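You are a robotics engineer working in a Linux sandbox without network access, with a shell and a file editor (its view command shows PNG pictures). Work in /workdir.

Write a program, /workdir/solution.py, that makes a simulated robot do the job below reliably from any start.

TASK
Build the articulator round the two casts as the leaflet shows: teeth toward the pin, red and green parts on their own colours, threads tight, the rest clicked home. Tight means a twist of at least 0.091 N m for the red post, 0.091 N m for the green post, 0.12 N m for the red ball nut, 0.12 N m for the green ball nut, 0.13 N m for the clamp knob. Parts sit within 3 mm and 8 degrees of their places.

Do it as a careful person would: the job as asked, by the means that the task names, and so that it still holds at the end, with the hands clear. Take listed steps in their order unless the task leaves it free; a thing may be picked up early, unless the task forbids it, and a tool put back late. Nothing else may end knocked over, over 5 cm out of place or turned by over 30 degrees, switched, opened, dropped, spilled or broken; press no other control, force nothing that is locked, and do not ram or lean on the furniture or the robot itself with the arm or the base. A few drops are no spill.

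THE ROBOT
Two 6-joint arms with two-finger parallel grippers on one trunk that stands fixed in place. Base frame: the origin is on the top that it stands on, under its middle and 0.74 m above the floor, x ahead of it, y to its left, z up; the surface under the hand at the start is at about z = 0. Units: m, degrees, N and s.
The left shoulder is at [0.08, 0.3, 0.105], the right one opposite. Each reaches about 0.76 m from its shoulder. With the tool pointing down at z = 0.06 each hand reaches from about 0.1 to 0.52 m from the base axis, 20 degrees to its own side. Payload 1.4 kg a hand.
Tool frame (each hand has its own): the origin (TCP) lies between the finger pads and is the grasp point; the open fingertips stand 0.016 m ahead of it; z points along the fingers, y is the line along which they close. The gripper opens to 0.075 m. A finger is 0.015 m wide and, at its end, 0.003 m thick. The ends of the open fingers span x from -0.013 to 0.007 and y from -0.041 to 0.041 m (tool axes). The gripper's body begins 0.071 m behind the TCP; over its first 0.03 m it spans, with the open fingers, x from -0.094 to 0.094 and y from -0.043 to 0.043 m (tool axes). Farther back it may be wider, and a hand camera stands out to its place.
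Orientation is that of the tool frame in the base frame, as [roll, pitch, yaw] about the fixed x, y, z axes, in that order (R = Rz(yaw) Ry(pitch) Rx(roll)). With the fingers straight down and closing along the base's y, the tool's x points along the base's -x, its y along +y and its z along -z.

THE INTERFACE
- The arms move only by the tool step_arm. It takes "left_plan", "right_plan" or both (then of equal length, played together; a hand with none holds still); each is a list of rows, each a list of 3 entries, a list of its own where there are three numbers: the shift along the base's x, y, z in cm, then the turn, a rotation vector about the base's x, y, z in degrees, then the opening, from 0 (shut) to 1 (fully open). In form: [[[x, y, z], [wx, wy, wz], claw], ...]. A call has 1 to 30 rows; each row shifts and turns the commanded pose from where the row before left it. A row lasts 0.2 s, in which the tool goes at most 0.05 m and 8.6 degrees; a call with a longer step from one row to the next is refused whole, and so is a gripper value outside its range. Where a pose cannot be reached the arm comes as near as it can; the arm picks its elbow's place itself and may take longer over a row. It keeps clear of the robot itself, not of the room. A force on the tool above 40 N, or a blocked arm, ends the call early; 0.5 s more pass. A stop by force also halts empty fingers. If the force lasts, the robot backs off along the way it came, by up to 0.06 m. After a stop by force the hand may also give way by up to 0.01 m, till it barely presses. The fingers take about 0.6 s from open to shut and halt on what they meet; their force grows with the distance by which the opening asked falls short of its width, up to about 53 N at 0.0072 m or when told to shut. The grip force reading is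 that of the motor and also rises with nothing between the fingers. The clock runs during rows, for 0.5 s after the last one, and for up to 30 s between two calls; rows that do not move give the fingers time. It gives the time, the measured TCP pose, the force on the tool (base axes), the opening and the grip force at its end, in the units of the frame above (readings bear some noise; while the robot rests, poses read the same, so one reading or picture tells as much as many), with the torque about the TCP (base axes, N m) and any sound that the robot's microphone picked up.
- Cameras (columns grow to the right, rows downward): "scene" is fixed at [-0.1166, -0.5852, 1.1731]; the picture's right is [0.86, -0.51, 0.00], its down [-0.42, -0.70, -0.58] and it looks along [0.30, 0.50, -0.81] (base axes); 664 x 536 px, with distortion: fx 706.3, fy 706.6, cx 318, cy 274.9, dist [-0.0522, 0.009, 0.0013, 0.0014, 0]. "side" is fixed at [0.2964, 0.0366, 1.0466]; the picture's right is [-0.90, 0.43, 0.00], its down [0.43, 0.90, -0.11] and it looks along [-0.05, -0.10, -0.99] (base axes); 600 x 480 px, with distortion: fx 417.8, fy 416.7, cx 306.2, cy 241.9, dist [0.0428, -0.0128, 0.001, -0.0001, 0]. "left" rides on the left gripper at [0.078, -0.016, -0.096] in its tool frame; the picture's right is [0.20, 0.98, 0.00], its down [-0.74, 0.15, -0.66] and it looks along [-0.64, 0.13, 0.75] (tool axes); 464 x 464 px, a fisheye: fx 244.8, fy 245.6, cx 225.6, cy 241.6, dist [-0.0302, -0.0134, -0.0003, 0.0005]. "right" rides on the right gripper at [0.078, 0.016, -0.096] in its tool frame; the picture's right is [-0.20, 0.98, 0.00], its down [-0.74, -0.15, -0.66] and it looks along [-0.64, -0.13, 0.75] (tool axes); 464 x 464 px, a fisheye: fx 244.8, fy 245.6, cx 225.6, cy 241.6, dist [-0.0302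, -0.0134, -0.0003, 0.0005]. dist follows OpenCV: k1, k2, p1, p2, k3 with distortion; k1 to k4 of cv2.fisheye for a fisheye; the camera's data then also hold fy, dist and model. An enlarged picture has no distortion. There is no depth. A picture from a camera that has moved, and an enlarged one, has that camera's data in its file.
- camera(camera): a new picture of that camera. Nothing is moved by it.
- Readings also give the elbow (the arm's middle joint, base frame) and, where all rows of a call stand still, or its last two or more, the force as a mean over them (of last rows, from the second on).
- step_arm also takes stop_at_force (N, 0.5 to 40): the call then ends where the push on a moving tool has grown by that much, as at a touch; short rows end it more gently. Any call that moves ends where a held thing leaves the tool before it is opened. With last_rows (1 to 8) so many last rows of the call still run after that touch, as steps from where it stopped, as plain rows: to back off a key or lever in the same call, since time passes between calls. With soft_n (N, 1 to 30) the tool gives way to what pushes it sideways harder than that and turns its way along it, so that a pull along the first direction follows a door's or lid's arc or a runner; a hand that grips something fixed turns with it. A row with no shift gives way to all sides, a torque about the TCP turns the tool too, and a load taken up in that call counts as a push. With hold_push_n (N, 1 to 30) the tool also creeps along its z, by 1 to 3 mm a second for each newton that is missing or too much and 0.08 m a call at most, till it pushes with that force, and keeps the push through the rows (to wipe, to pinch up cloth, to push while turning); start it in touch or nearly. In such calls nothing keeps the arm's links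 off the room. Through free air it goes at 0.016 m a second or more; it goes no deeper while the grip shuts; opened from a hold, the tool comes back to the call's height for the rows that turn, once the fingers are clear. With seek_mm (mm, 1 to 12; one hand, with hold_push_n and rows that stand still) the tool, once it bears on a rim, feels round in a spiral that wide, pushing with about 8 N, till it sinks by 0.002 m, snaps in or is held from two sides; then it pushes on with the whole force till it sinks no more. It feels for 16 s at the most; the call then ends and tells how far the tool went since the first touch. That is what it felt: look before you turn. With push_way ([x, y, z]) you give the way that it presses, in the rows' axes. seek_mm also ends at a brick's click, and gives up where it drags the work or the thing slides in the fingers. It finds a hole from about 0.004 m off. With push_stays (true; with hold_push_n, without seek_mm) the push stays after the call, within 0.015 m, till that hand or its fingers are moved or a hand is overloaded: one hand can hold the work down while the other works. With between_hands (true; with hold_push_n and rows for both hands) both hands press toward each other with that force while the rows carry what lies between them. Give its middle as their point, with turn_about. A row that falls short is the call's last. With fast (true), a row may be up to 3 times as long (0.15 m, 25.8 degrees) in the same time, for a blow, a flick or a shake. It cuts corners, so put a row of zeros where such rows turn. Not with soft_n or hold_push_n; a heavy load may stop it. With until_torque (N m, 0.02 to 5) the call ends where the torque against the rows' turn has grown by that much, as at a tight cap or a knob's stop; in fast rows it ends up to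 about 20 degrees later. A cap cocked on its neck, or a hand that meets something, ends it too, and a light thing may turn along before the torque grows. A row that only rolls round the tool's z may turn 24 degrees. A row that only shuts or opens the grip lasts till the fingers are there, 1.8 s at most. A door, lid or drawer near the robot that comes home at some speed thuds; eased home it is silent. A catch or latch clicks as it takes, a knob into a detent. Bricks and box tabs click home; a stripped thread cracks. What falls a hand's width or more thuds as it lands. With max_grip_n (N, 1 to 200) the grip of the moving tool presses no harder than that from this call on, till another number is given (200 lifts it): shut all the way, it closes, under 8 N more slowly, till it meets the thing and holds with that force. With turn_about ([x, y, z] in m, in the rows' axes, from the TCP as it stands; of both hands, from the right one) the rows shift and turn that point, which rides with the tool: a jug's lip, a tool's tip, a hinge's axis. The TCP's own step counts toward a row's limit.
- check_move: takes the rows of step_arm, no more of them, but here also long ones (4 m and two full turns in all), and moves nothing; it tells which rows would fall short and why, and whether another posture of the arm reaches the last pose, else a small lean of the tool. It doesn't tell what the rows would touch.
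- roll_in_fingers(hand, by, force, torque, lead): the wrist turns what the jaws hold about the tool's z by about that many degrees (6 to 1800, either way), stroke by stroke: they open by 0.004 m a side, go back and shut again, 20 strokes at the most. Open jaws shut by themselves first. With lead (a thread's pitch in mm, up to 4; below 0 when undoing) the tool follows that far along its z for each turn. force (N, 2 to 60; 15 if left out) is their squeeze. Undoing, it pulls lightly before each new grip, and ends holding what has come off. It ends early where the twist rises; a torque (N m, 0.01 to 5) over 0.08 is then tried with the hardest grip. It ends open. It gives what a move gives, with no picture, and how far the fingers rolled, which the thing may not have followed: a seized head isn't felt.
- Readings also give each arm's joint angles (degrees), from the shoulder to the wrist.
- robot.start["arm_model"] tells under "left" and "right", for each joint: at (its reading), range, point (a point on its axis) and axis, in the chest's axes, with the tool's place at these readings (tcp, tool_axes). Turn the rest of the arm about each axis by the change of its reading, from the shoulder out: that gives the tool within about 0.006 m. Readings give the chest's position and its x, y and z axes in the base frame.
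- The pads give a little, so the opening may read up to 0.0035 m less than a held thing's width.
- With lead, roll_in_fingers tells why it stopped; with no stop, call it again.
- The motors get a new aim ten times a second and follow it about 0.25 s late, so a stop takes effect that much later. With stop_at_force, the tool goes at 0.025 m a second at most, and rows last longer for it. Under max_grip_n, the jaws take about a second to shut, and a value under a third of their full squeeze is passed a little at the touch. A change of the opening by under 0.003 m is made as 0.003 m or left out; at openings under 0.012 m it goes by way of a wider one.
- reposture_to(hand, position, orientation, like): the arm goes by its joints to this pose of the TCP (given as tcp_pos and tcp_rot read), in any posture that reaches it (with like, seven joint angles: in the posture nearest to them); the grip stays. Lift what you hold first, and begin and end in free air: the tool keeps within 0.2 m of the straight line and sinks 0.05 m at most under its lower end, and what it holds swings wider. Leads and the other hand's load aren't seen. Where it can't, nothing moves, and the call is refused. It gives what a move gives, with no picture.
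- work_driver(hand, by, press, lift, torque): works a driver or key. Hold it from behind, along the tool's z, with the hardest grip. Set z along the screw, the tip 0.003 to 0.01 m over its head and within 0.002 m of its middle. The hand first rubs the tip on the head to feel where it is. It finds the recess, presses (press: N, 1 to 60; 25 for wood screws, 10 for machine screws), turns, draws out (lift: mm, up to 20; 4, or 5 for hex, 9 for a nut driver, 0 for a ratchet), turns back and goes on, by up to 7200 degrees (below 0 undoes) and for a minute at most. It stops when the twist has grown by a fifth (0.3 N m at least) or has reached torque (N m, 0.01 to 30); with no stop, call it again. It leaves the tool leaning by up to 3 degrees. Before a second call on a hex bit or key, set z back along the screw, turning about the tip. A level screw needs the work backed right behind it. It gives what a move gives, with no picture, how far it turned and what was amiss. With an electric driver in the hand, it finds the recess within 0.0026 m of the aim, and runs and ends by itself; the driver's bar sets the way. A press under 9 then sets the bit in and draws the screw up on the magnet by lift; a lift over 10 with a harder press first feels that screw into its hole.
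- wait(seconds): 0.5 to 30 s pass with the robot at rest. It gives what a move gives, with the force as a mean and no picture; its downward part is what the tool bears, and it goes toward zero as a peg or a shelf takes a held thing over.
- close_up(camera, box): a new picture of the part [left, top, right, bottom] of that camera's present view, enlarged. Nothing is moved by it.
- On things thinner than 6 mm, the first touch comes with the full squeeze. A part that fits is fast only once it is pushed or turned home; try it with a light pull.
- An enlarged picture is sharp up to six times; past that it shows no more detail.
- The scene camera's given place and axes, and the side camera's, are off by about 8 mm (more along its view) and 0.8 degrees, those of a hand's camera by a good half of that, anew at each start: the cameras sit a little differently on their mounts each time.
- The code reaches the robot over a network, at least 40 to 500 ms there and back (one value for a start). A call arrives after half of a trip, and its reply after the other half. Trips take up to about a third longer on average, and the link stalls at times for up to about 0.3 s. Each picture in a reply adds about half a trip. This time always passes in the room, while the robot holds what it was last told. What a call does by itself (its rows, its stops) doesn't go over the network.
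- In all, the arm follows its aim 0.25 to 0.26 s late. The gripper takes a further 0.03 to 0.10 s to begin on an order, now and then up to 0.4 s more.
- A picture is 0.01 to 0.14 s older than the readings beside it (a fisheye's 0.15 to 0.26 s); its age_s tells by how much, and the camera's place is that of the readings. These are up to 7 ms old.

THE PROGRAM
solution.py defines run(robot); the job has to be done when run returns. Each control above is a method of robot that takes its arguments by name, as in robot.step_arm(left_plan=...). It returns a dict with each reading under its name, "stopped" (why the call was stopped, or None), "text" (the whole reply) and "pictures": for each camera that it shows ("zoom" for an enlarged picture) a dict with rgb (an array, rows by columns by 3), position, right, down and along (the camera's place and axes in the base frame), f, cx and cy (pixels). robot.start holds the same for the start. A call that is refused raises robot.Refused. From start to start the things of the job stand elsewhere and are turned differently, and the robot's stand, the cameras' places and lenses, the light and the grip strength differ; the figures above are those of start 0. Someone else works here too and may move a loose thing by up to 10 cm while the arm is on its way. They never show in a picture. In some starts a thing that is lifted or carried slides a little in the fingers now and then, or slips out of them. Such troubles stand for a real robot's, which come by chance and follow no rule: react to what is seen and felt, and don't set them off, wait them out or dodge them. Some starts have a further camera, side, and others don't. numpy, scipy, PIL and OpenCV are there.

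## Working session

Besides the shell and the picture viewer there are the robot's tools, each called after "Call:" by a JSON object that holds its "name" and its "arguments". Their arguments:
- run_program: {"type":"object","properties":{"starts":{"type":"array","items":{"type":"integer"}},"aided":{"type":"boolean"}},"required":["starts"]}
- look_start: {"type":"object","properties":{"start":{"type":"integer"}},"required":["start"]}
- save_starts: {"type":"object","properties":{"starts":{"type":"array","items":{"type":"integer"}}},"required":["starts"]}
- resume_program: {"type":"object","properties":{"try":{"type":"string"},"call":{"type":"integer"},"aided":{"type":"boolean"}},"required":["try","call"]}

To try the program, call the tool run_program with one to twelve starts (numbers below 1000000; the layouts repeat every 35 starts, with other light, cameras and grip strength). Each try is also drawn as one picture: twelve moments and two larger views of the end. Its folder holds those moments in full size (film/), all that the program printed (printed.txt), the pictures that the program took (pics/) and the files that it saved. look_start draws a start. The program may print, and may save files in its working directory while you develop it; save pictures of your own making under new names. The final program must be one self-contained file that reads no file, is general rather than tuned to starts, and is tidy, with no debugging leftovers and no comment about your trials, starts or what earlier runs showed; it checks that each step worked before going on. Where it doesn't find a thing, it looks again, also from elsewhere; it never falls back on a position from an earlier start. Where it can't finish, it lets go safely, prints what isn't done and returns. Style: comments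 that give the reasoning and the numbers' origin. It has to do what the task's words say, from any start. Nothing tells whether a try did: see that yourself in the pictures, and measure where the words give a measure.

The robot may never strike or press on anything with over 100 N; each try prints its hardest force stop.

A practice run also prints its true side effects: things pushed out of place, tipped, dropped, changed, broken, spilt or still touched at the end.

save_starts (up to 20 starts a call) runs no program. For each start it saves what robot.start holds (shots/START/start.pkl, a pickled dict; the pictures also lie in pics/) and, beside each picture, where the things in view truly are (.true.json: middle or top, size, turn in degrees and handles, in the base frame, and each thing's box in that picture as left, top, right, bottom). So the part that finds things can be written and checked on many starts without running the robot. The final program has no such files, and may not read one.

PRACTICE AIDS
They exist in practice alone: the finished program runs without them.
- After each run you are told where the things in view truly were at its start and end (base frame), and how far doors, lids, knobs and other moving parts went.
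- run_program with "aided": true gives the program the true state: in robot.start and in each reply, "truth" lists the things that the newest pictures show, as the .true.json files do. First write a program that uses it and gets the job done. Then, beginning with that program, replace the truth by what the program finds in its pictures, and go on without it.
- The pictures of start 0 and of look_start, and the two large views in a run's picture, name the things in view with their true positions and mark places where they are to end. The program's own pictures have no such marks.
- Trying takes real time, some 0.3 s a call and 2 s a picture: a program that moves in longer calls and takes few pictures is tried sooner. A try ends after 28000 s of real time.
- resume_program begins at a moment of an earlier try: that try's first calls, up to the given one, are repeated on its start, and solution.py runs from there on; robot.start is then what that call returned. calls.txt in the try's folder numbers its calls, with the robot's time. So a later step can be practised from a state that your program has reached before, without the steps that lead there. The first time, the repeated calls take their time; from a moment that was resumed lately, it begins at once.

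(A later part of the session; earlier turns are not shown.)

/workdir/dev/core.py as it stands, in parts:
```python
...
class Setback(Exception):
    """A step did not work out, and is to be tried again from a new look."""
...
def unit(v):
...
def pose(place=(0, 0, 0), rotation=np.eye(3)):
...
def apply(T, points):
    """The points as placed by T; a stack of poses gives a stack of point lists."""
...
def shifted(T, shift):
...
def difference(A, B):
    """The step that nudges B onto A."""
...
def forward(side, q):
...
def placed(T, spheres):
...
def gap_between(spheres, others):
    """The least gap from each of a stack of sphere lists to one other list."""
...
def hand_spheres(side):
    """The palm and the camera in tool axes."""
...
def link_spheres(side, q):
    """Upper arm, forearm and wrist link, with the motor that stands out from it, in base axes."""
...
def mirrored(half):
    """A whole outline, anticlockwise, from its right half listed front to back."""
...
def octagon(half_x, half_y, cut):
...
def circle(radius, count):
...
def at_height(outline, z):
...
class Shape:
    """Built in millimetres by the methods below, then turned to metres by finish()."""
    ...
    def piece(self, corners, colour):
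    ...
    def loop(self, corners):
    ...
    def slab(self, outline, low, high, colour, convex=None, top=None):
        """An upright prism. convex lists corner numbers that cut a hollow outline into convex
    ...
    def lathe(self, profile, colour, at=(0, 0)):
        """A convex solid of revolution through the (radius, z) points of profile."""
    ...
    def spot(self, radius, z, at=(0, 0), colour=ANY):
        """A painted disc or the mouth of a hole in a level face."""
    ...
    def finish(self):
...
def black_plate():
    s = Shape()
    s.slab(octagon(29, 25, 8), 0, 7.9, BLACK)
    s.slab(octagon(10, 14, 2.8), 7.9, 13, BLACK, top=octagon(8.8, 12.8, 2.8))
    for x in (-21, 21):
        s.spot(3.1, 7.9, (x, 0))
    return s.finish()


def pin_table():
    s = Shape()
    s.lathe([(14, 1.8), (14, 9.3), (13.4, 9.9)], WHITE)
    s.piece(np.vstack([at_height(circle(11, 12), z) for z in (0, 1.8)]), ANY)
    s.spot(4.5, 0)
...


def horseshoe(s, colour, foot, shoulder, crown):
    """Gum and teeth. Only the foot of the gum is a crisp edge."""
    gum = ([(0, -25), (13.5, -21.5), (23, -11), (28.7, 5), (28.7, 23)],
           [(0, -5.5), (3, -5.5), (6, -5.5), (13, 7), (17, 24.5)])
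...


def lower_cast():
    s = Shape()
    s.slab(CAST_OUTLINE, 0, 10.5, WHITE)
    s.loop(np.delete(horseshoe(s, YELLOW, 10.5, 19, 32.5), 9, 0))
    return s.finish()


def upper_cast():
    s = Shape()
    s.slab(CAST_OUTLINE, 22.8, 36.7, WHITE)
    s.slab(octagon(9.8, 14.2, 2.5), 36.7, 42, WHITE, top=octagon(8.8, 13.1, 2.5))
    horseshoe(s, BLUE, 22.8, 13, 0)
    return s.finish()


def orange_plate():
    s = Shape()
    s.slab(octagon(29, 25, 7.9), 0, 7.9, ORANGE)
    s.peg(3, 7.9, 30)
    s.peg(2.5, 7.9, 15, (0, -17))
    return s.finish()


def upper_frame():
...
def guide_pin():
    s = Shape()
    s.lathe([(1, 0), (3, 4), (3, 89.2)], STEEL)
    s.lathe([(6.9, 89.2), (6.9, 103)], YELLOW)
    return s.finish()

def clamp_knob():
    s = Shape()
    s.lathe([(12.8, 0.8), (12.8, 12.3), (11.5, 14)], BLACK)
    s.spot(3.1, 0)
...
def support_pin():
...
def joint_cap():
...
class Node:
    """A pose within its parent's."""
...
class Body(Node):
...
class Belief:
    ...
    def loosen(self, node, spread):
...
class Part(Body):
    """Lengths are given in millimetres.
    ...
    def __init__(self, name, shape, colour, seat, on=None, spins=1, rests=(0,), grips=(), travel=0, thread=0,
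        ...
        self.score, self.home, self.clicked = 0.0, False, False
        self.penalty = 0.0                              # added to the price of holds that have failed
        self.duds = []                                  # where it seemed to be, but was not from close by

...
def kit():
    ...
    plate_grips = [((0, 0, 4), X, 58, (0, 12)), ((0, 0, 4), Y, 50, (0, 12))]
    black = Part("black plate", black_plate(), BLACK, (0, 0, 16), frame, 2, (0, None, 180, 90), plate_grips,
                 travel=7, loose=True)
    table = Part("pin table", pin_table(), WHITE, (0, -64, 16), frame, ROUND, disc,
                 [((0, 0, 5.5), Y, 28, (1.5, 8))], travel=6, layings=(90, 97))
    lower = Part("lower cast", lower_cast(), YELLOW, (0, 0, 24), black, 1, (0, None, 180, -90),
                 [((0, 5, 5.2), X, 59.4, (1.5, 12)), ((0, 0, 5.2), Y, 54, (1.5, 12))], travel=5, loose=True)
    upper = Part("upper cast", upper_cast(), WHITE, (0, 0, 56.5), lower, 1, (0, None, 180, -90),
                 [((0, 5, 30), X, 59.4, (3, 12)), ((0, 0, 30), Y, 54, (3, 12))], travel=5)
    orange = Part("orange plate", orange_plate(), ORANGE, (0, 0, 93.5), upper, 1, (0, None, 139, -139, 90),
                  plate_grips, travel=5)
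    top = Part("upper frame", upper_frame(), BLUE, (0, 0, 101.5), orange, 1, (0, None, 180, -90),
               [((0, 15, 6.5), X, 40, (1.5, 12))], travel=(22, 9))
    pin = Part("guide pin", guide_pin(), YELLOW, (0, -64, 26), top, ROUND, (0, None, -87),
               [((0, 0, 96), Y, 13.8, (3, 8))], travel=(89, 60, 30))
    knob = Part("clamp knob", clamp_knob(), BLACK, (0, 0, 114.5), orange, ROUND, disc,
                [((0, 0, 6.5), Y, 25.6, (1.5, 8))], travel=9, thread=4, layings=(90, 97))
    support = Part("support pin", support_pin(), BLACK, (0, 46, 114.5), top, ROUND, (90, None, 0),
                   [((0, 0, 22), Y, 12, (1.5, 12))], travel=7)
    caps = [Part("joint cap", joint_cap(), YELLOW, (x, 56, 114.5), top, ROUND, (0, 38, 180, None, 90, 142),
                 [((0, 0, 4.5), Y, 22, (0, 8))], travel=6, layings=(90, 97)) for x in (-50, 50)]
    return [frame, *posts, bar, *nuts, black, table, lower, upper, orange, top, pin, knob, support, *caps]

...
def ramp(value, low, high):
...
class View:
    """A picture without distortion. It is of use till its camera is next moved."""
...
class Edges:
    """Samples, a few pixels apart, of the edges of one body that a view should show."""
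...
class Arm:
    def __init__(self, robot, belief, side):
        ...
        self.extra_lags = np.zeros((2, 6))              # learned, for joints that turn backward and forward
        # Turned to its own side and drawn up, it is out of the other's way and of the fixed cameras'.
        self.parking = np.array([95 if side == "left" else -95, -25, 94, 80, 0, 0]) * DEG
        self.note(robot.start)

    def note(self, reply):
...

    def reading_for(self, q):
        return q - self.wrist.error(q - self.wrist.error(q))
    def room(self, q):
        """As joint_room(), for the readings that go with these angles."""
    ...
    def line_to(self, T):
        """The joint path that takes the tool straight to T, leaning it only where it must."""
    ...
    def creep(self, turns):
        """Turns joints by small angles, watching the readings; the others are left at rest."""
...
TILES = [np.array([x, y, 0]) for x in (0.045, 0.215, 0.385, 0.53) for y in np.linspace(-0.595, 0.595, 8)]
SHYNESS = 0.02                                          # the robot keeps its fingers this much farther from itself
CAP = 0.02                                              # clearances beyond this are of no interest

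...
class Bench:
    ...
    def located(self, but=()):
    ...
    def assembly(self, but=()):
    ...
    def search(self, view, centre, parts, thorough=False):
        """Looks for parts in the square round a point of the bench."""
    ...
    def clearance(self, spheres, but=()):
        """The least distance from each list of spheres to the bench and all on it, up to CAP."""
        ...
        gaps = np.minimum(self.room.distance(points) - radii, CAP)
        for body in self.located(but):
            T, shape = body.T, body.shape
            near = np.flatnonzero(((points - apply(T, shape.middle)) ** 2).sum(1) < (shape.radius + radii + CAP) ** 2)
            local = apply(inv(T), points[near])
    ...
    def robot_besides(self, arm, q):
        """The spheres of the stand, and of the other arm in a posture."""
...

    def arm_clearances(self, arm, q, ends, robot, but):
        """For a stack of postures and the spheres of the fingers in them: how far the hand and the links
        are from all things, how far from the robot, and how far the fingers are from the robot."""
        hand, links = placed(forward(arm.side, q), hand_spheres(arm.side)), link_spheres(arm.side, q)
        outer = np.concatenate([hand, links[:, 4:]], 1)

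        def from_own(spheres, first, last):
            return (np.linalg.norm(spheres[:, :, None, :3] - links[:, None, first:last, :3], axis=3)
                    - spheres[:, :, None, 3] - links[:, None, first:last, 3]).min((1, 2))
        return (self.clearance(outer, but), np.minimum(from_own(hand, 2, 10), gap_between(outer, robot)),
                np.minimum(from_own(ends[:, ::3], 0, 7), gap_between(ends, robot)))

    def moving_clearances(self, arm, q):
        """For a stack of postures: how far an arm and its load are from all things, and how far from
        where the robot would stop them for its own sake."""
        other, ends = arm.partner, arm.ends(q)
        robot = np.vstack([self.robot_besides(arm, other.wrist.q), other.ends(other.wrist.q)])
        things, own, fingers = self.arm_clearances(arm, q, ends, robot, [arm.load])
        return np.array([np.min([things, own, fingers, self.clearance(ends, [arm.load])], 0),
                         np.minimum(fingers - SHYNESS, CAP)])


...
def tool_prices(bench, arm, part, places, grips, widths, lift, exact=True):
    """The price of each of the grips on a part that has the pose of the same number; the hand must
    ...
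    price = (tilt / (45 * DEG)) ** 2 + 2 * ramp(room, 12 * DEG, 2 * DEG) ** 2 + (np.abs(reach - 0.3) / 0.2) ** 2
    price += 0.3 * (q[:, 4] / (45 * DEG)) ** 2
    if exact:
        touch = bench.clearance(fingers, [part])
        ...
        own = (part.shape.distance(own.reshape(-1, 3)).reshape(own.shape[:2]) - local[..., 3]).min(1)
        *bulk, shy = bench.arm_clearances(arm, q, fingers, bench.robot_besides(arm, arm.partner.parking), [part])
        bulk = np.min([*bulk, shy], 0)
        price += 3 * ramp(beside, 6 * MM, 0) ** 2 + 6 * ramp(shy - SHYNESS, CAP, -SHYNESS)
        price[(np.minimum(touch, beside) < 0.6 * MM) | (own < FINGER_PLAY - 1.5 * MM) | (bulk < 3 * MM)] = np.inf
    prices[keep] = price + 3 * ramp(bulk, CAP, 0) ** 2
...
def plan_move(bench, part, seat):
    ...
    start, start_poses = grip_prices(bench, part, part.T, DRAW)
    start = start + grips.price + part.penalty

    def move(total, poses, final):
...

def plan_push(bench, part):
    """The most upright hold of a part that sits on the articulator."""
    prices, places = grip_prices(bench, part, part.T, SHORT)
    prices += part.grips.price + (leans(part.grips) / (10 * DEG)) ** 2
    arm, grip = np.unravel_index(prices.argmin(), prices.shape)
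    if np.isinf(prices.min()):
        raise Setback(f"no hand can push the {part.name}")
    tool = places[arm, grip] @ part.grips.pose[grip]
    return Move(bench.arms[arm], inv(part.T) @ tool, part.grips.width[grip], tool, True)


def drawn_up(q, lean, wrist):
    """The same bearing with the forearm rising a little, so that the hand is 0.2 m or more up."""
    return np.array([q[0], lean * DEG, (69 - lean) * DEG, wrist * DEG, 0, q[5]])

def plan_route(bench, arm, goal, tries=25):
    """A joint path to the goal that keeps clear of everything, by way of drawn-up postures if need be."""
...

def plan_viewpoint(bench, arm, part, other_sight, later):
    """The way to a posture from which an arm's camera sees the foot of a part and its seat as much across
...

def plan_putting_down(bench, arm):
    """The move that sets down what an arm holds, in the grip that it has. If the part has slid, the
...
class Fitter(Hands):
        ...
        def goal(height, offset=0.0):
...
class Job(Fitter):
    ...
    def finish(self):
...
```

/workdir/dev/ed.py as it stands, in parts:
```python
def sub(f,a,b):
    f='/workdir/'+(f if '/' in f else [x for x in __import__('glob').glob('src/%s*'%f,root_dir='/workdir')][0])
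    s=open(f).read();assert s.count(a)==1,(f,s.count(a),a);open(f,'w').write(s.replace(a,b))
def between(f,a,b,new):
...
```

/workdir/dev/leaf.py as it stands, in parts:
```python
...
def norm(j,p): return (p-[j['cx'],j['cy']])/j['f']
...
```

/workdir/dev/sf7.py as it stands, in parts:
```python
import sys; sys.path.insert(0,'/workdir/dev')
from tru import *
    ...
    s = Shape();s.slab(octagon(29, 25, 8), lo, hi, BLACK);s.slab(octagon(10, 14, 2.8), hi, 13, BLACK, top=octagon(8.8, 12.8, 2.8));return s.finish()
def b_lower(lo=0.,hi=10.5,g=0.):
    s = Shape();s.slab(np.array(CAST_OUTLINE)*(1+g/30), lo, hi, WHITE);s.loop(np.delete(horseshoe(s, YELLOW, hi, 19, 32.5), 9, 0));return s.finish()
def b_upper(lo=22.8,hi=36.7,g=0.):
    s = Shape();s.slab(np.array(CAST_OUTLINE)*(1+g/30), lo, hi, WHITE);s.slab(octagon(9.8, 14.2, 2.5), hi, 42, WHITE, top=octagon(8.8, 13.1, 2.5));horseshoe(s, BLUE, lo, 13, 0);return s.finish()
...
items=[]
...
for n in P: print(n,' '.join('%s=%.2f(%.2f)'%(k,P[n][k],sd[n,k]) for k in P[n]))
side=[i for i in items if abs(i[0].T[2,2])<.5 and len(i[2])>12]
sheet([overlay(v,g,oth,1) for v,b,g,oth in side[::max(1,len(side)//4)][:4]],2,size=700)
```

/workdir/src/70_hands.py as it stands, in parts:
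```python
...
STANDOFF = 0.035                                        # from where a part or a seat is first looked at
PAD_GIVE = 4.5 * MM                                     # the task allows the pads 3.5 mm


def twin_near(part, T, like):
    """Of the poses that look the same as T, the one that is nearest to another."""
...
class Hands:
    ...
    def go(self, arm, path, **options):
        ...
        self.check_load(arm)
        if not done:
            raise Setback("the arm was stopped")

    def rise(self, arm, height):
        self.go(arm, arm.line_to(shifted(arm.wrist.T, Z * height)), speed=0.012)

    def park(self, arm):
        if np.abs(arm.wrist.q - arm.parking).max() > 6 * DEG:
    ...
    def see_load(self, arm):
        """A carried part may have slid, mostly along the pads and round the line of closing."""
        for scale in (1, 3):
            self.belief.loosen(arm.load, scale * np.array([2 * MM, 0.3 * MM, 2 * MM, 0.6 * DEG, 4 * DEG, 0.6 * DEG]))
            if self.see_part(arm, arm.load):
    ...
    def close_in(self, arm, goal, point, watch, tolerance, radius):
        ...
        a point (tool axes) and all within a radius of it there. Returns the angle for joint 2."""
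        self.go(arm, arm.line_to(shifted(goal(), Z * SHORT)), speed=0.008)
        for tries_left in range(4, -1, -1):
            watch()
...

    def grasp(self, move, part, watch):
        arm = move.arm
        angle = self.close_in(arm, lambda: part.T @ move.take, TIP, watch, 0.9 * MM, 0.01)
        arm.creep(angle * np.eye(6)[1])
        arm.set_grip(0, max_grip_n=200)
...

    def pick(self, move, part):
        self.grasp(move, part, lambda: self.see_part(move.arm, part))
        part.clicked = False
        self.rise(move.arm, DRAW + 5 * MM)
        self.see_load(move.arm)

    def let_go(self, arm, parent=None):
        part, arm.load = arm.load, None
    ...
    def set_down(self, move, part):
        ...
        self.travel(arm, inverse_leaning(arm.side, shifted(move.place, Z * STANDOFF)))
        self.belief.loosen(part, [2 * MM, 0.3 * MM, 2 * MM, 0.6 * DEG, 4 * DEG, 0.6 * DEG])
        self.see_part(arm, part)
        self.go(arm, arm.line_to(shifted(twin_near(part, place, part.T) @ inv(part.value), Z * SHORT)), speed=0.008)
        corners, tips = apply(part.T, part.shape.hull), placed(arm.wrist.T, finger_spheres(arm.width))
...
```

View /workdir/tmp/m.png

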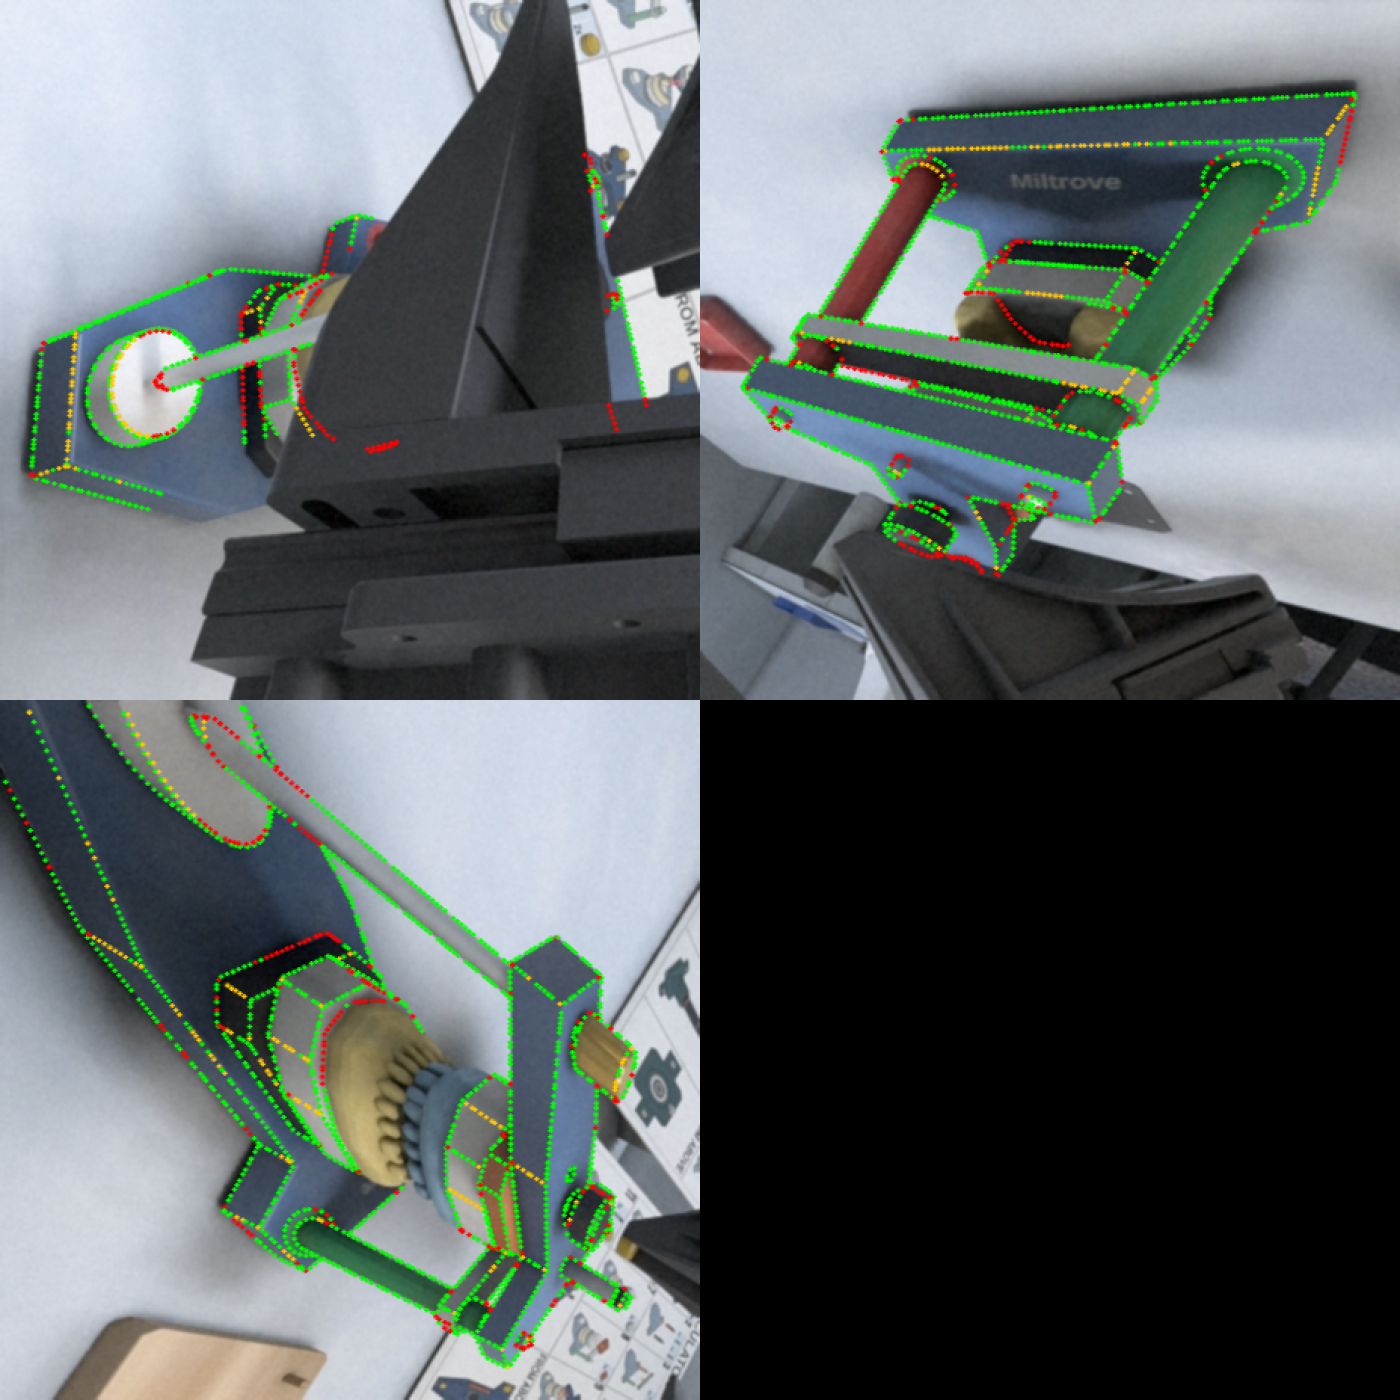

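```bash
cd /workdir; python3 - <<'EOF'
import sys;sys.path.insert(0,'/workdir/dev')
from ed import *
between('dev/sf7.py','def b_lower','def b_upper','''def b_lower(lo=0.8,hi=12.1,y0=-25.,x1=13.5,y1=-21.5,x2=23.,y2=-11.,x3=28.7,x4=28.7,y4=23.):
    s = Shape();s.slab(np.array(CAST_OUTLINE), lo, hi, WHITE);horseshoe(s, YELLOW, hi, 19, 32.5)
    gum = ([(0, y0), (x1, y1), (x2, y2), (x3, 5), (x4, y4)],[(0, -5.5), (3, -5.5), (6, -5.5), (13, 7), (17, 24.5)])
    s.loop(np.delete(at_height(mirrored(gum[0] + gum[1][::-1])[:-1], hi+.01), 9, 0));return s.finish()
''')
sub('dev/sf7.py',"side=[i for i in items if abs(i[0].T[2,2])<.5 and len(i[2])>12]","side=[i for i in items if 9<=len(i[2])<=10]")
EOF
time python3 dev/sf7.py 030_start0 030_start11 030_start20 030_start8 2>&1 | tail -12; python3 - <<'EOF'
import re,glob,collections
# how often do looks inside close_in fail, by part
C=collections.defaultdict(lambda:[0,0])
for f in glob.glob('/workdir/runs/030_*/log.txt'):
    for l in open(f):
        m=re.search(r'see#\d+ (\w\w) (.*?) (-|\d\.\d\d) su',l)
        if m: C[m[2]][0]+=1;C[m[2]][1]+='REJ' in l
print({k:tuple(v) for k,v in C.items()})
EOF
```

```text
5 [0.54 0.64 0.72]
lower frame lo=3.51(0.04) hi=15.50(2.00)
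black plate lo=0.14(0.08) hi=8.20(0.08)
lower cast lo=0.85(0.07) hi=11.97(0.07) y0=-25.33(0.05) x1=14.01(0.10) y1=-21.54(0.07) x2=23.45(0.12) y2=-10.61(0.18) x3=27.85(0.16) x4=27.17(0.52) y4=21.76(0.93)
upper cast lo=21.94(0.08) hi=36.75(0.07) g=-0.48(0.04)
orange plate lo=-0.08(0.08) hi=7.52(0.07) p=29.66(0.12)
upper frame lo=-0.11(0.07) hi=12.92(0.06) p=18.85(0.09) q=19.83(0.11)
guide pin lo=89.66(0.21) hi=102.74(0.18) r=6.85(0.05) s_=2.96(0.04)
clamp knob c=8.09(0.46) lo=4.21(0.16) r=12.80(0.03) m=13.30(0.14) t=11.55(0.03) hi=14.87(0.13)
joint cap lo=0.26(1.15) r=11.00(0.11) m=7.97(0.96) t=8.57(0.10) hi=10.65(0.95)
cross bar lo=0.33(0.06) hi=7.93(0.05)
pin table lo=2.35(0.10) m=9.77(0.08) hi=9.99(0.08)
{'black plate': (190, 68), 'lower frame': (1417, 187), 'pin table': (111, 22), 'lower cast': (131, 9), 'red post': (239, 6), 'green post': (218, 15), 'cross bar': (270, 43), 'red ball nut': (242, 19), 'green ball nut': (151, 18), 'joint cap': (427, 64), 'upper cast': (208, 17), 'upper frame': (125, 15), 'clamp knob': (205, 53), 'orange plate': (92, 6), 'rack': (293, 9), 'guide pin': (148, 40), 'support pin': (188, 48), 'articulator': (1, 0)}
real	1m25.346s
user	1m24.564s
sys	0m0.832s
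```

```bash
cd /workdir; cp -r src tmp/src_030; python3 - <<'EOF'
import sys;sys.path.insert(0,'/workdir/dev')
from ed import *
# ---- shapes
sub('32','s.slab(octagon(29, 25, 8), 0, 7.9, BLACK)\n    s.slab(octagon(10, 14, 2.8), 7.9, 13,','s.slab(octagon(29, 25, 8), 0, 8, BLACK)\n    s.slab(octagon(10, 14, 2.8), 8, 13,')
sub('32','s.spot(3.1, 7.9, (x, 0))','s.spot(3.1, 8, (x, 0))')
sub('32','s.lathe([(14, 1.8), (14, 9.3), (13.4, 9.9)], WHITE)\n    s.piece(np.vstack([at_height(circle(11, 12), z) for z in (0, 1.8)]), ANY)',
 's.lathe([(14, 2.1), (14, 9.5), (13.4, 10)], WHITE)\n    s.piece(np.vstack([at_height(circle(11, 12), z) for z in (0, 2.1)]), ANY)')
sub('32','[(0, -25), (13.5, -21.5), (23, -11), (28.7, 5), (28.7, 23)]','[(0, -25.3), (14, -21.5), (23.4, -10.6), (28.2, 5), (28.2, 22.5)]')
sub('32','s.slab(CAST_OUTLINE, 0, 10.5, WHITE)\n    s.loop(np.delete(horseshoe(s, YELLOW, 10.5, 19, 32.5), 9, 0))','s.slab(CAST_OUTLINE, 0.4, 12, WHITE)\n    s.loop(np.delete(horseshoe(s, YELLOW, 12, 19, 32.5), 9, 0))')
sub('32','s.slab(CAST_OUTLINE, 22.8, 36.7, WHITE)','s.slab(np.multiply(CAST_OUTLINE, 0.985), 21.9, 36.7, WHITE)')
sub('32','horseshoe(s, BLUE, 22.8, 13, 0)','horseshoe(s, BLUE, 21.9, 13, 0)')
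sub('32','s.slab(octagon(29, 25, 7.9), 0, 7.9, ORANGE)\n    s.peg(3, 7.9, 30)\n    s.peg(2.5, 7.9, 15, (0, -17))','s.slab(octagon(29, 25, 7.9), 0, 7.7, ORANGE)\n    s.peg(3, 7.7, 29.8)\n    s.peg(2.5, 7.7, 15, (0, -17))')
sub('32','(3, 89.2)], STEEL)\n    s.lathe([(6.9, 89.2), (6.9, 103)], YELLOW)','(3, 89.6)], STEEL)\n    s.lathe([(6.9, 89.6), (6.9, 102.8)], YELLOW)')
sub('32','s.lathe([(12.8, 0.8), (12.8, 12.3), (11.5, 14)], BLACK)','s.lathe([(8.2, 0), (8.2, 4)], BLACK)\n    s.lathe([(12.8, 4), (12.8, 13), (11.5, 14.5)], BLACK)')
# ---- kit
sub('38','''        self.penalty = 0.0                              # added to the price of holds that have failed
''','''        self.turned, self.idle_twist = 0.0, None        # how far it is screwed on, and with what twist it ran
''')
between('38','    black = Part("black plate"','    return [frame,','''    black = Part("black plate", black_plate(), BLACK, (0, 0, 16), frame, 2, (0, None, 180, 90), plate_grips,
                 travel=7, layings=(90,), loose=True)
    table = Part("pin table", pin_table(), WHITE, (0, -64, 16), frame, ROUND, disc,
                 [((0, 0, 5.5), Y, 28, (1.5, 8))], travel=6, layings=(90, 97))
    lower = Part("lower cast", lower_cast(), YELLOW, (0, 0, 24), black, 1, (0, None, 180, -90),
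                 [((0, 5, 6), X, 59.4, (1.5, 12)), ((0, 0, 6), Y, 54, (1.5, 12))], travel=5, layings=(-90,), loose=True)
    upper = Part("upper cast", upper_cast(), WHITE, (0, 0, 56), lower, 1, (0, None, 180, -90),
                 [((0, 5, 30), X, 58.6, (3, 12)), ((0, 0, 30), Y, 53.4, (3, 12))], travel=5, layings=(-90,), loose=True)
    orange = Part("orange plate", orange_plate(), ORANGE, (0, 0, 93), upper, 1, (0, None, 139, -139, 90),
                  plate_grips, travel=5, layings=(90,), loose=True)
    top = Part("upper frame", upper_frame(), BLUE, (0, 0, 101), orange, 1, (0, None, 180, -90),
               [((0, 15, 6.5), X, 40, (1.5, 12))], travel=(22, 9), layings=(-90,), loose=True)
    pin = Part("guide pin", guide_pin(), YELLOW, (0, -64, 26), top, ROUND, (0, None, -87),
               [((0, 0, 96), Y, 13.8, (3, 8))], travel=(88, 60, 30), loose=True)
    knob = Part("clamp knob", clamp_knob(), BLACK, (0, 0, 114), orange, ROUND, disc,
                [((0, 0, 8.5), Y, 25.6, (2, 7))], travel=9, thread=6, layings=(90, 97))
    support = Part("support pin", support_pin(), BLACK, (0, 46, 114), top, ROUND, (90, None, 0),
                   [((0, 0, 22), Y, 12, (1.5, 12))], travel=7)
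    caps = [Part("joint cap", joint_cap(), YELLOW, (x, 56, 114), top, ROUND, (0, 38, 180, None, 90, 142),
                 [((0, 0, 4.5), Y, 22, (0, 8))], travel=6, layings=(90, 97)) for x in (-50, 50)]
''')
# ---- arm
between('50','        # Turned to its own side and drawn up','        self.note(robot.start)','''        self.shunned = []                               # postures in which something has gone wrong
        # Turned to its own side and drawn up, it is out of the other's way and of the fixed cameras'.
        self.parking = np.array([95 if side == "left" else -95, 6, 63, 80, 0, 0]) * DEG
''')
sub('50','''    def reading_for(self, q):''','''    def from_shunned(self, q):
        """How far each of a stack of postures is from the shunned ones. The roll matters least."""
        weights = (1, 1, 1, 0.7, 0.7, 0.4)
        return cdist(q * weights, np.array(self.shunned) * weights).min(1) if self.shunned else np.full(len(q), math.pi)

    def reading_for(self, q):''')
# ---- bench
sub('64','''SHYNESS = 0.02                                          # the robot keeps its fingers this much farther from itself
''','''# The robot has touched itself with 25 mm between these spheres, and it refuses to come much nearer.
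SELF_GAP, SHYNESS = 0.01, 0.03                          # so that much is taken off at least, and that much if possible
''')
sub('64','''        for body in self.located(but):
            T, shape = body.T, body.shape
            near''','''        for body in dict.fromkeys(self.located(but) + self.assembly(but)):
            T, shape = body.T, body.shape
            near''')
between('64','    def arm_clearances',None,'''    def arm_clearances(self, arm, q, ends, robot, but):
        """For a stack of postures and the spheres of the fingers in them: how far the hand and the links
        are from all things, and how far they and the fingers are from the robot."""
        hand, links = placed(forward(arm.side, q), hand_spheres(arm.side)), link_spheres(arm.side, q)
        outer = np.concatenate([hand, links[:, 4:]], 1)

        def from_own(spheres, last):
            return (np.linalg.norm(spheres[:, :, None, :3] - links[:, None, :last, :3], axis=3)
                    - spheres[:, :, None, 3] - links[:, None, :last, 3]).min((1, 2))
        return self.clearance(outer, but), np.min([from_own(hand, 9), from_own(ends[:, ::3], 7),
                                                   gap_between(outer, robot), gap_between(ends, robot)], 0)

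    def moving_clearances(self, arm, q):
        """For a stack of postures: how far an arm and its load are from all things, and how far from
        where the robot might stop them for its own sake, or has done so."""
        other, ends = arm.partner, arm.ends(q)
        robot = np.vstack([self.robot_besides(arm, other.wrist.q), other.ends(other.wrist.q)])
        things, robot = self.arm_clearances(arm, q, ends, robot, [arm.load])
        return np.array([np.min([things, robot - SELF_GAP, self.clearance(ends, [arm.load])], 0),
                         np.minimum(robot - SHYNESS, 0.1 * (arm.from_shunned(q) - 8 * DEG)).clip(None, CAP)])
''')
# ---- plan
between('66','        *bulk, shy = bench.arm_clearances','        price[(np.minimum(touch','''        things, robot = bench.arm_clearances(arm, q, fingers, bench.robot_besides(arm, arm.partner.parking), [part])
        bulk = np.minimum(things, robot - SELF_GAP)
        price += 3 * ramp(beside, 6 * MM, 0) ** 2 + 8 * ramp(robot, SHYNESS + CAP, SELF_GAP)
''')
sub('66','''    price += 0.3 * (q[:, 4] / (45 * DEG)) ** 2
''','''    price += 0.3 * (q[:, 4] / (45 * DEG)) ** 2 + 3 * ramp(arm.from_shunned(q), 35 * DEG, 10 * DEG)
''')
sub('66','start = start + grips.price + part.penalty','start = start + grips.price')
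between('66','def plan_push','def drawn_up','''def plan_push(bench, part):
    """The arm, and the most upright tool pose that has the shut fingertips on top of a mounted part."""
    spins, tips = np.meshgrid(np.arange(ROUND) * 2 * math.pi / ROUND, np.arange(-30, 31, 7.5) * DEG)
    axes = rot(np.outer(spins, Z)) @ rot(np.outer(tips, Y)) @ TOOL_DOWN
    pushes = pose(part.shape.high[2] * Z - axes @ TIP, axes)
    prices = np.array([tool_prices(bench, arm, part, part.T[None], shifted(pushes, Z * (SHORT + 2 * MM)),
                                   np.full(len(pushes), -2 * FINGER_PLAY), SHORT) for arm in bench.arms])
    arm, number = np.unravel_index((prices + (tips.ravel() / (10 * DEG)) ** 2).argmin(), prices.shape)
    if np.isinf(prices.min()):
        raise Setback(f"no hand can push the {part.name}")
    return bench.arms[arm], pushes[number]


''')
between('66','def plan_viewpoint','def plan_putting_down','''def edges_shown(bench, arm, q, part, spheres):
    """How much of the edges near the foot of a part, and of what carries it, an arm's camera would see."""
    tool = forward(arm.side, q)
    view = View(np.zeros((8, 8, 3)), 800, (0, 0), Node(tool @ arm.camera.mount.value), 1.0)
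    view.blockers = np.vstack([spheres, placed(tool, PALM_SPHERES)])
    # The fingers are taken as 6 mm more and less open too, since the hand stops only near its goal.
    bodies = [body for body in bench.bodies() if body not in arm.fingers] + [
        Body(body.shape, tool @ shifted(body.value, Y * shift)) for body in arm.fingers for shift in (-6 * MM, 6 * MM)]
    amounts = []
    for body in (part, part.on):
        edges = Edges(view, body, list(dict.fromkeys(bodies + [body])), 12.0, everywhere=True)
        nearness = np.exp(-np.linalg.norm(apply(body.T, edges.points) - part.T[:3, 3], axis=1) / 0.06)
        amounts.append(edges.due @ nearness / edges.scale)
    return amounts


def plan_viewpoint(bench, arm, part, other_sight, later):
    """The way to a new posture from which an arm's camera sees the foot of a part and its seat as much across
    another line of sight as may be, clear of the spheres that the other arm will fill later. Or None."""
    def clear_of_other(q):
        bulk = [arm.ends(q), placed(forward(arm.side, q), hand_spheres(arm.side)), link_spheres(arm.side, q)]
        return gap_between(np.concatenate(bulk, 1), later)
    foot = part.T[:3, 3]
    bearing = math.atan2(*(foot - ARM_BASE[arm.side])[1::-1])
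    q = np.random.default_rng(0).uniform((-55, -50, 40, -75, -65, -105), (55, 75, 168, 80, 65, 105), (20000, 6)) * DEG
    q[:, 0] += bearing
    cameras = forward(arm.side, q) @ arm.camera.mount.value
    eyes = cameras[:, :3, 3]
    distance, sights = np.linalg.norm(foot - eyes, axis=1), unit(foot - eyes)
    # Enlarged six times, a pixel is 0.7 mrad; nearer than 0.2 m the shapes' own errors matter more.
    doubt = np.hypot(distance, 0.2) / (np.linalg.norm(np.cross(sights, other_sight), axis=1) + 0.05)
    doubt *= 1 + 2 * (sights[:, 2] + 0.35) ** 2         # heights show best from 20 degrees over the level
    doubt[((sights * cameras[:, :3, 2]).sum(1) < math.cos(35 * DEG)) | (distance < 0.13) | (arm.room(q) < 5 * DEG)
          | (np.linalg.norm(eyes - arm.camera.T[:3, 3], axis=1) < 0.08)] = np.inf
    best = np.argsort(doubt)[:min(800, np.isfinite(doubt).sum())]
    if len(best):
        best = best[(clear_of_other(q[best]) > 0.055) & (bench.moving_clearances(arm, q[best]).min(0) > 0.017)][:90]
    if not len(best):
        return None
    spheres = bench.robot_besides(arm, arm.partner.wrist.q)
    shown = np.array([edges_shown(bench, arm, q[k], part, spheres) for k in best])
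    shown = shown / (shown.max(0) + 1e-9) + (0.01, 0.2)
    free = np.array([(bench.room.distance(np.linspace(eyes[k], foot, 40)[:-6]) > 0).all() for k in best])
    for k in best[np.argsort(doubt[best] / (shown[:, 0] * np.sqrt(shown[:, 1]) * (0.1 + free)))][:12]:
        with contextlib.suppress(Setback):
            path = plan_route(bench, arm, q[k], tries=0)
            if clear_of_other(path).min() > 0.035:      # so that the way back stays open too
                return path
    return None


''')
# ---- hands
sub('70','''        if not done:
            raise Setback("the arm was stopped")
''','''        if not done:
            reached = np.linalg.norm(path - arm.wrist.q, axis=1).argmin()
            arm.shunned.append(path[min(reached + 4, len(path) - 1)])
            raise Setback("the arm was stopped")
''')
sub('70','''    def park(self, arm):''','''    def descend(self, arm, T):
        """Lines the tool up over a pose before it goes down to it."""
        over = shifted(T, Z * max(arm.wrist.T[2, 3] - T[2, 3], 0))
        if np.linalg.norm(difference(over, arm.wrist.T)[:2]) > 4 * MM and over[2, 3] > T[2, 3] + 3 * MM:
            self.go(arm, arm.line_to(over), speed=0.008)
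        self.go(arm, arm.line_to(T), speed=0.008)

    def park(self, arm):''')
sub('70','''        self.go(arm, arm.line_to(shifted(goal(), Z * SHORT)), speed=0.008)
        for tries_left''','''        self.descend(arm, shifted(goal(), Z * SHORT))
        for tries_left''')
sub('70','''                self.go(arm, arm.line_to(shifted(goal(), Z * SHORT)), speed=0.008)
            else:''','''                self.descend(arm, shifted(goal(), Z * SHORT))
            else:''')
sub('70','''        self.go(arm, arm.line_to(shifted(twin_near(part, place, part.T) @ inv(part.value), Z * SHORT)), speed=0.008)''','''        self.descend(arm, shifted(twin_near(part, place, part.T) @ inv(part.value), Z * SHORT))''')
sub('70','''PAD_GIVE = 4.5 * MM                                     # the task allows the pads 3.5 mm
''','''PAD_GIVE = 4.5 * MM                                     # the task allows the pads 3.5 mm
# A held part may slide, mostly along the pads and round the line of closing (tool axes).
SLIDE = np.array([2 * MM, 0.3 * MM, 2 * MM, 0.6 * DEG, 4 * DEG, 0.6 * DEG])
''')
sub('70','''        """A carried part may have slid, mostly along the pads and round the line of closing."""
        for scale in (1, 3):
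            self.belief.loosen(arm.load, scale * np.array([2 * MM, 0.3 * MM, 2 * MM, 0.6 * DEG, 4 * DEG, 0.6 * DEG]))''','''        for scale in (1, 3):
            self.belief.loosen(arm.load, scale * SLIDE)''')
sub('70','self.belief.loosen(part, [2 * MM, 0.3 * MM, 2 * MM, 0.6 * DEG, 4 * DEG, 0.6 * DEG])','self.belief.loosen(part, SLIDE)')
between('70','    def grasp(self','        arm.creep(angle','''    def pick(self, move, part):
        arm = move.arm
        angle = self.close_in(arm, lambda: part.T @ move.take, TIP, lambda: self.see_part(arm, part), 0.9 * MM, 0.01)
''')
sub('70','''
    def pick(self, move, part):
        self.grasp(move, part, lambda: self.see_part(move.arm, part))
        part.clicked = False
        self.rise(move.arm, DRAW + 5 * MM)
        self.see_load(move.arm)
''','''        self.rise(arm, DRAW + 5 * MM)
        self.see_load(arm)
''')
EOF
grep -n "def pick" -A26 src/70_hands.py
```

```text
122:    def pick(self, move, part):
123-        arm = move.arm
124-        angle = self.close_in(arm, lambda: part.T @ move.take, TIP, lambda: self.see_part(arm, part), 0.9 * MM, 0.01)
125-        arm.creep(angle * np.eye(6)[1])
126-        arm.set_grip(0, max_grip_n=200)
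127-        arm.load, arm.held_width = part, move.width
128-        self.belief.hand_over(part, arm.wrist)
129-        # Closing centres the part and squares it to the pads; it hardly moves it along them.
130-        self.belief.loosen(part, [1 * MM, 3 * MM, 0.7 * MM, 2 * DEG, 1.5 * DEG, 2 * DEG])
131-        self.check_load(arm)
132-        if arm.width > move.width + 3 * MM:
133-            self.let_go(arm)
134-            raise Setback(f"the fingers have not closed on the {part.name}")
135-        if part.spins == ROUND:
136-            site, line = apply(part.T, part.shape.middle * Z), arm.wrist.T[:3, 1]
137-            self.belief.state(part, site, line, (arm.wrist.T[:3, 3] - site) @ line, 0.7 * MM, arm.wrist)
138-        self.rise(arm, DRAW + 5 * MM)
139-        self.see_load(arm)
140-
141-    def let_go(self, arm, parent=None):
142-        part, arm.load = arm.load, None
143-        arm.set_grip(opening_for(arm.held_width))
144-        self.belief.hand_over(part, parent)
145-        self.belief.loosen(part, np.repeat([1.5 * MM, 2 * DEG], 3))
146-
147-    def withdraw(self, arm, part):
148-        self.rise(arm, max(top_of(part) + 0.012 - apply(arm.wrist.T, TIP)[2], 0.03))
```

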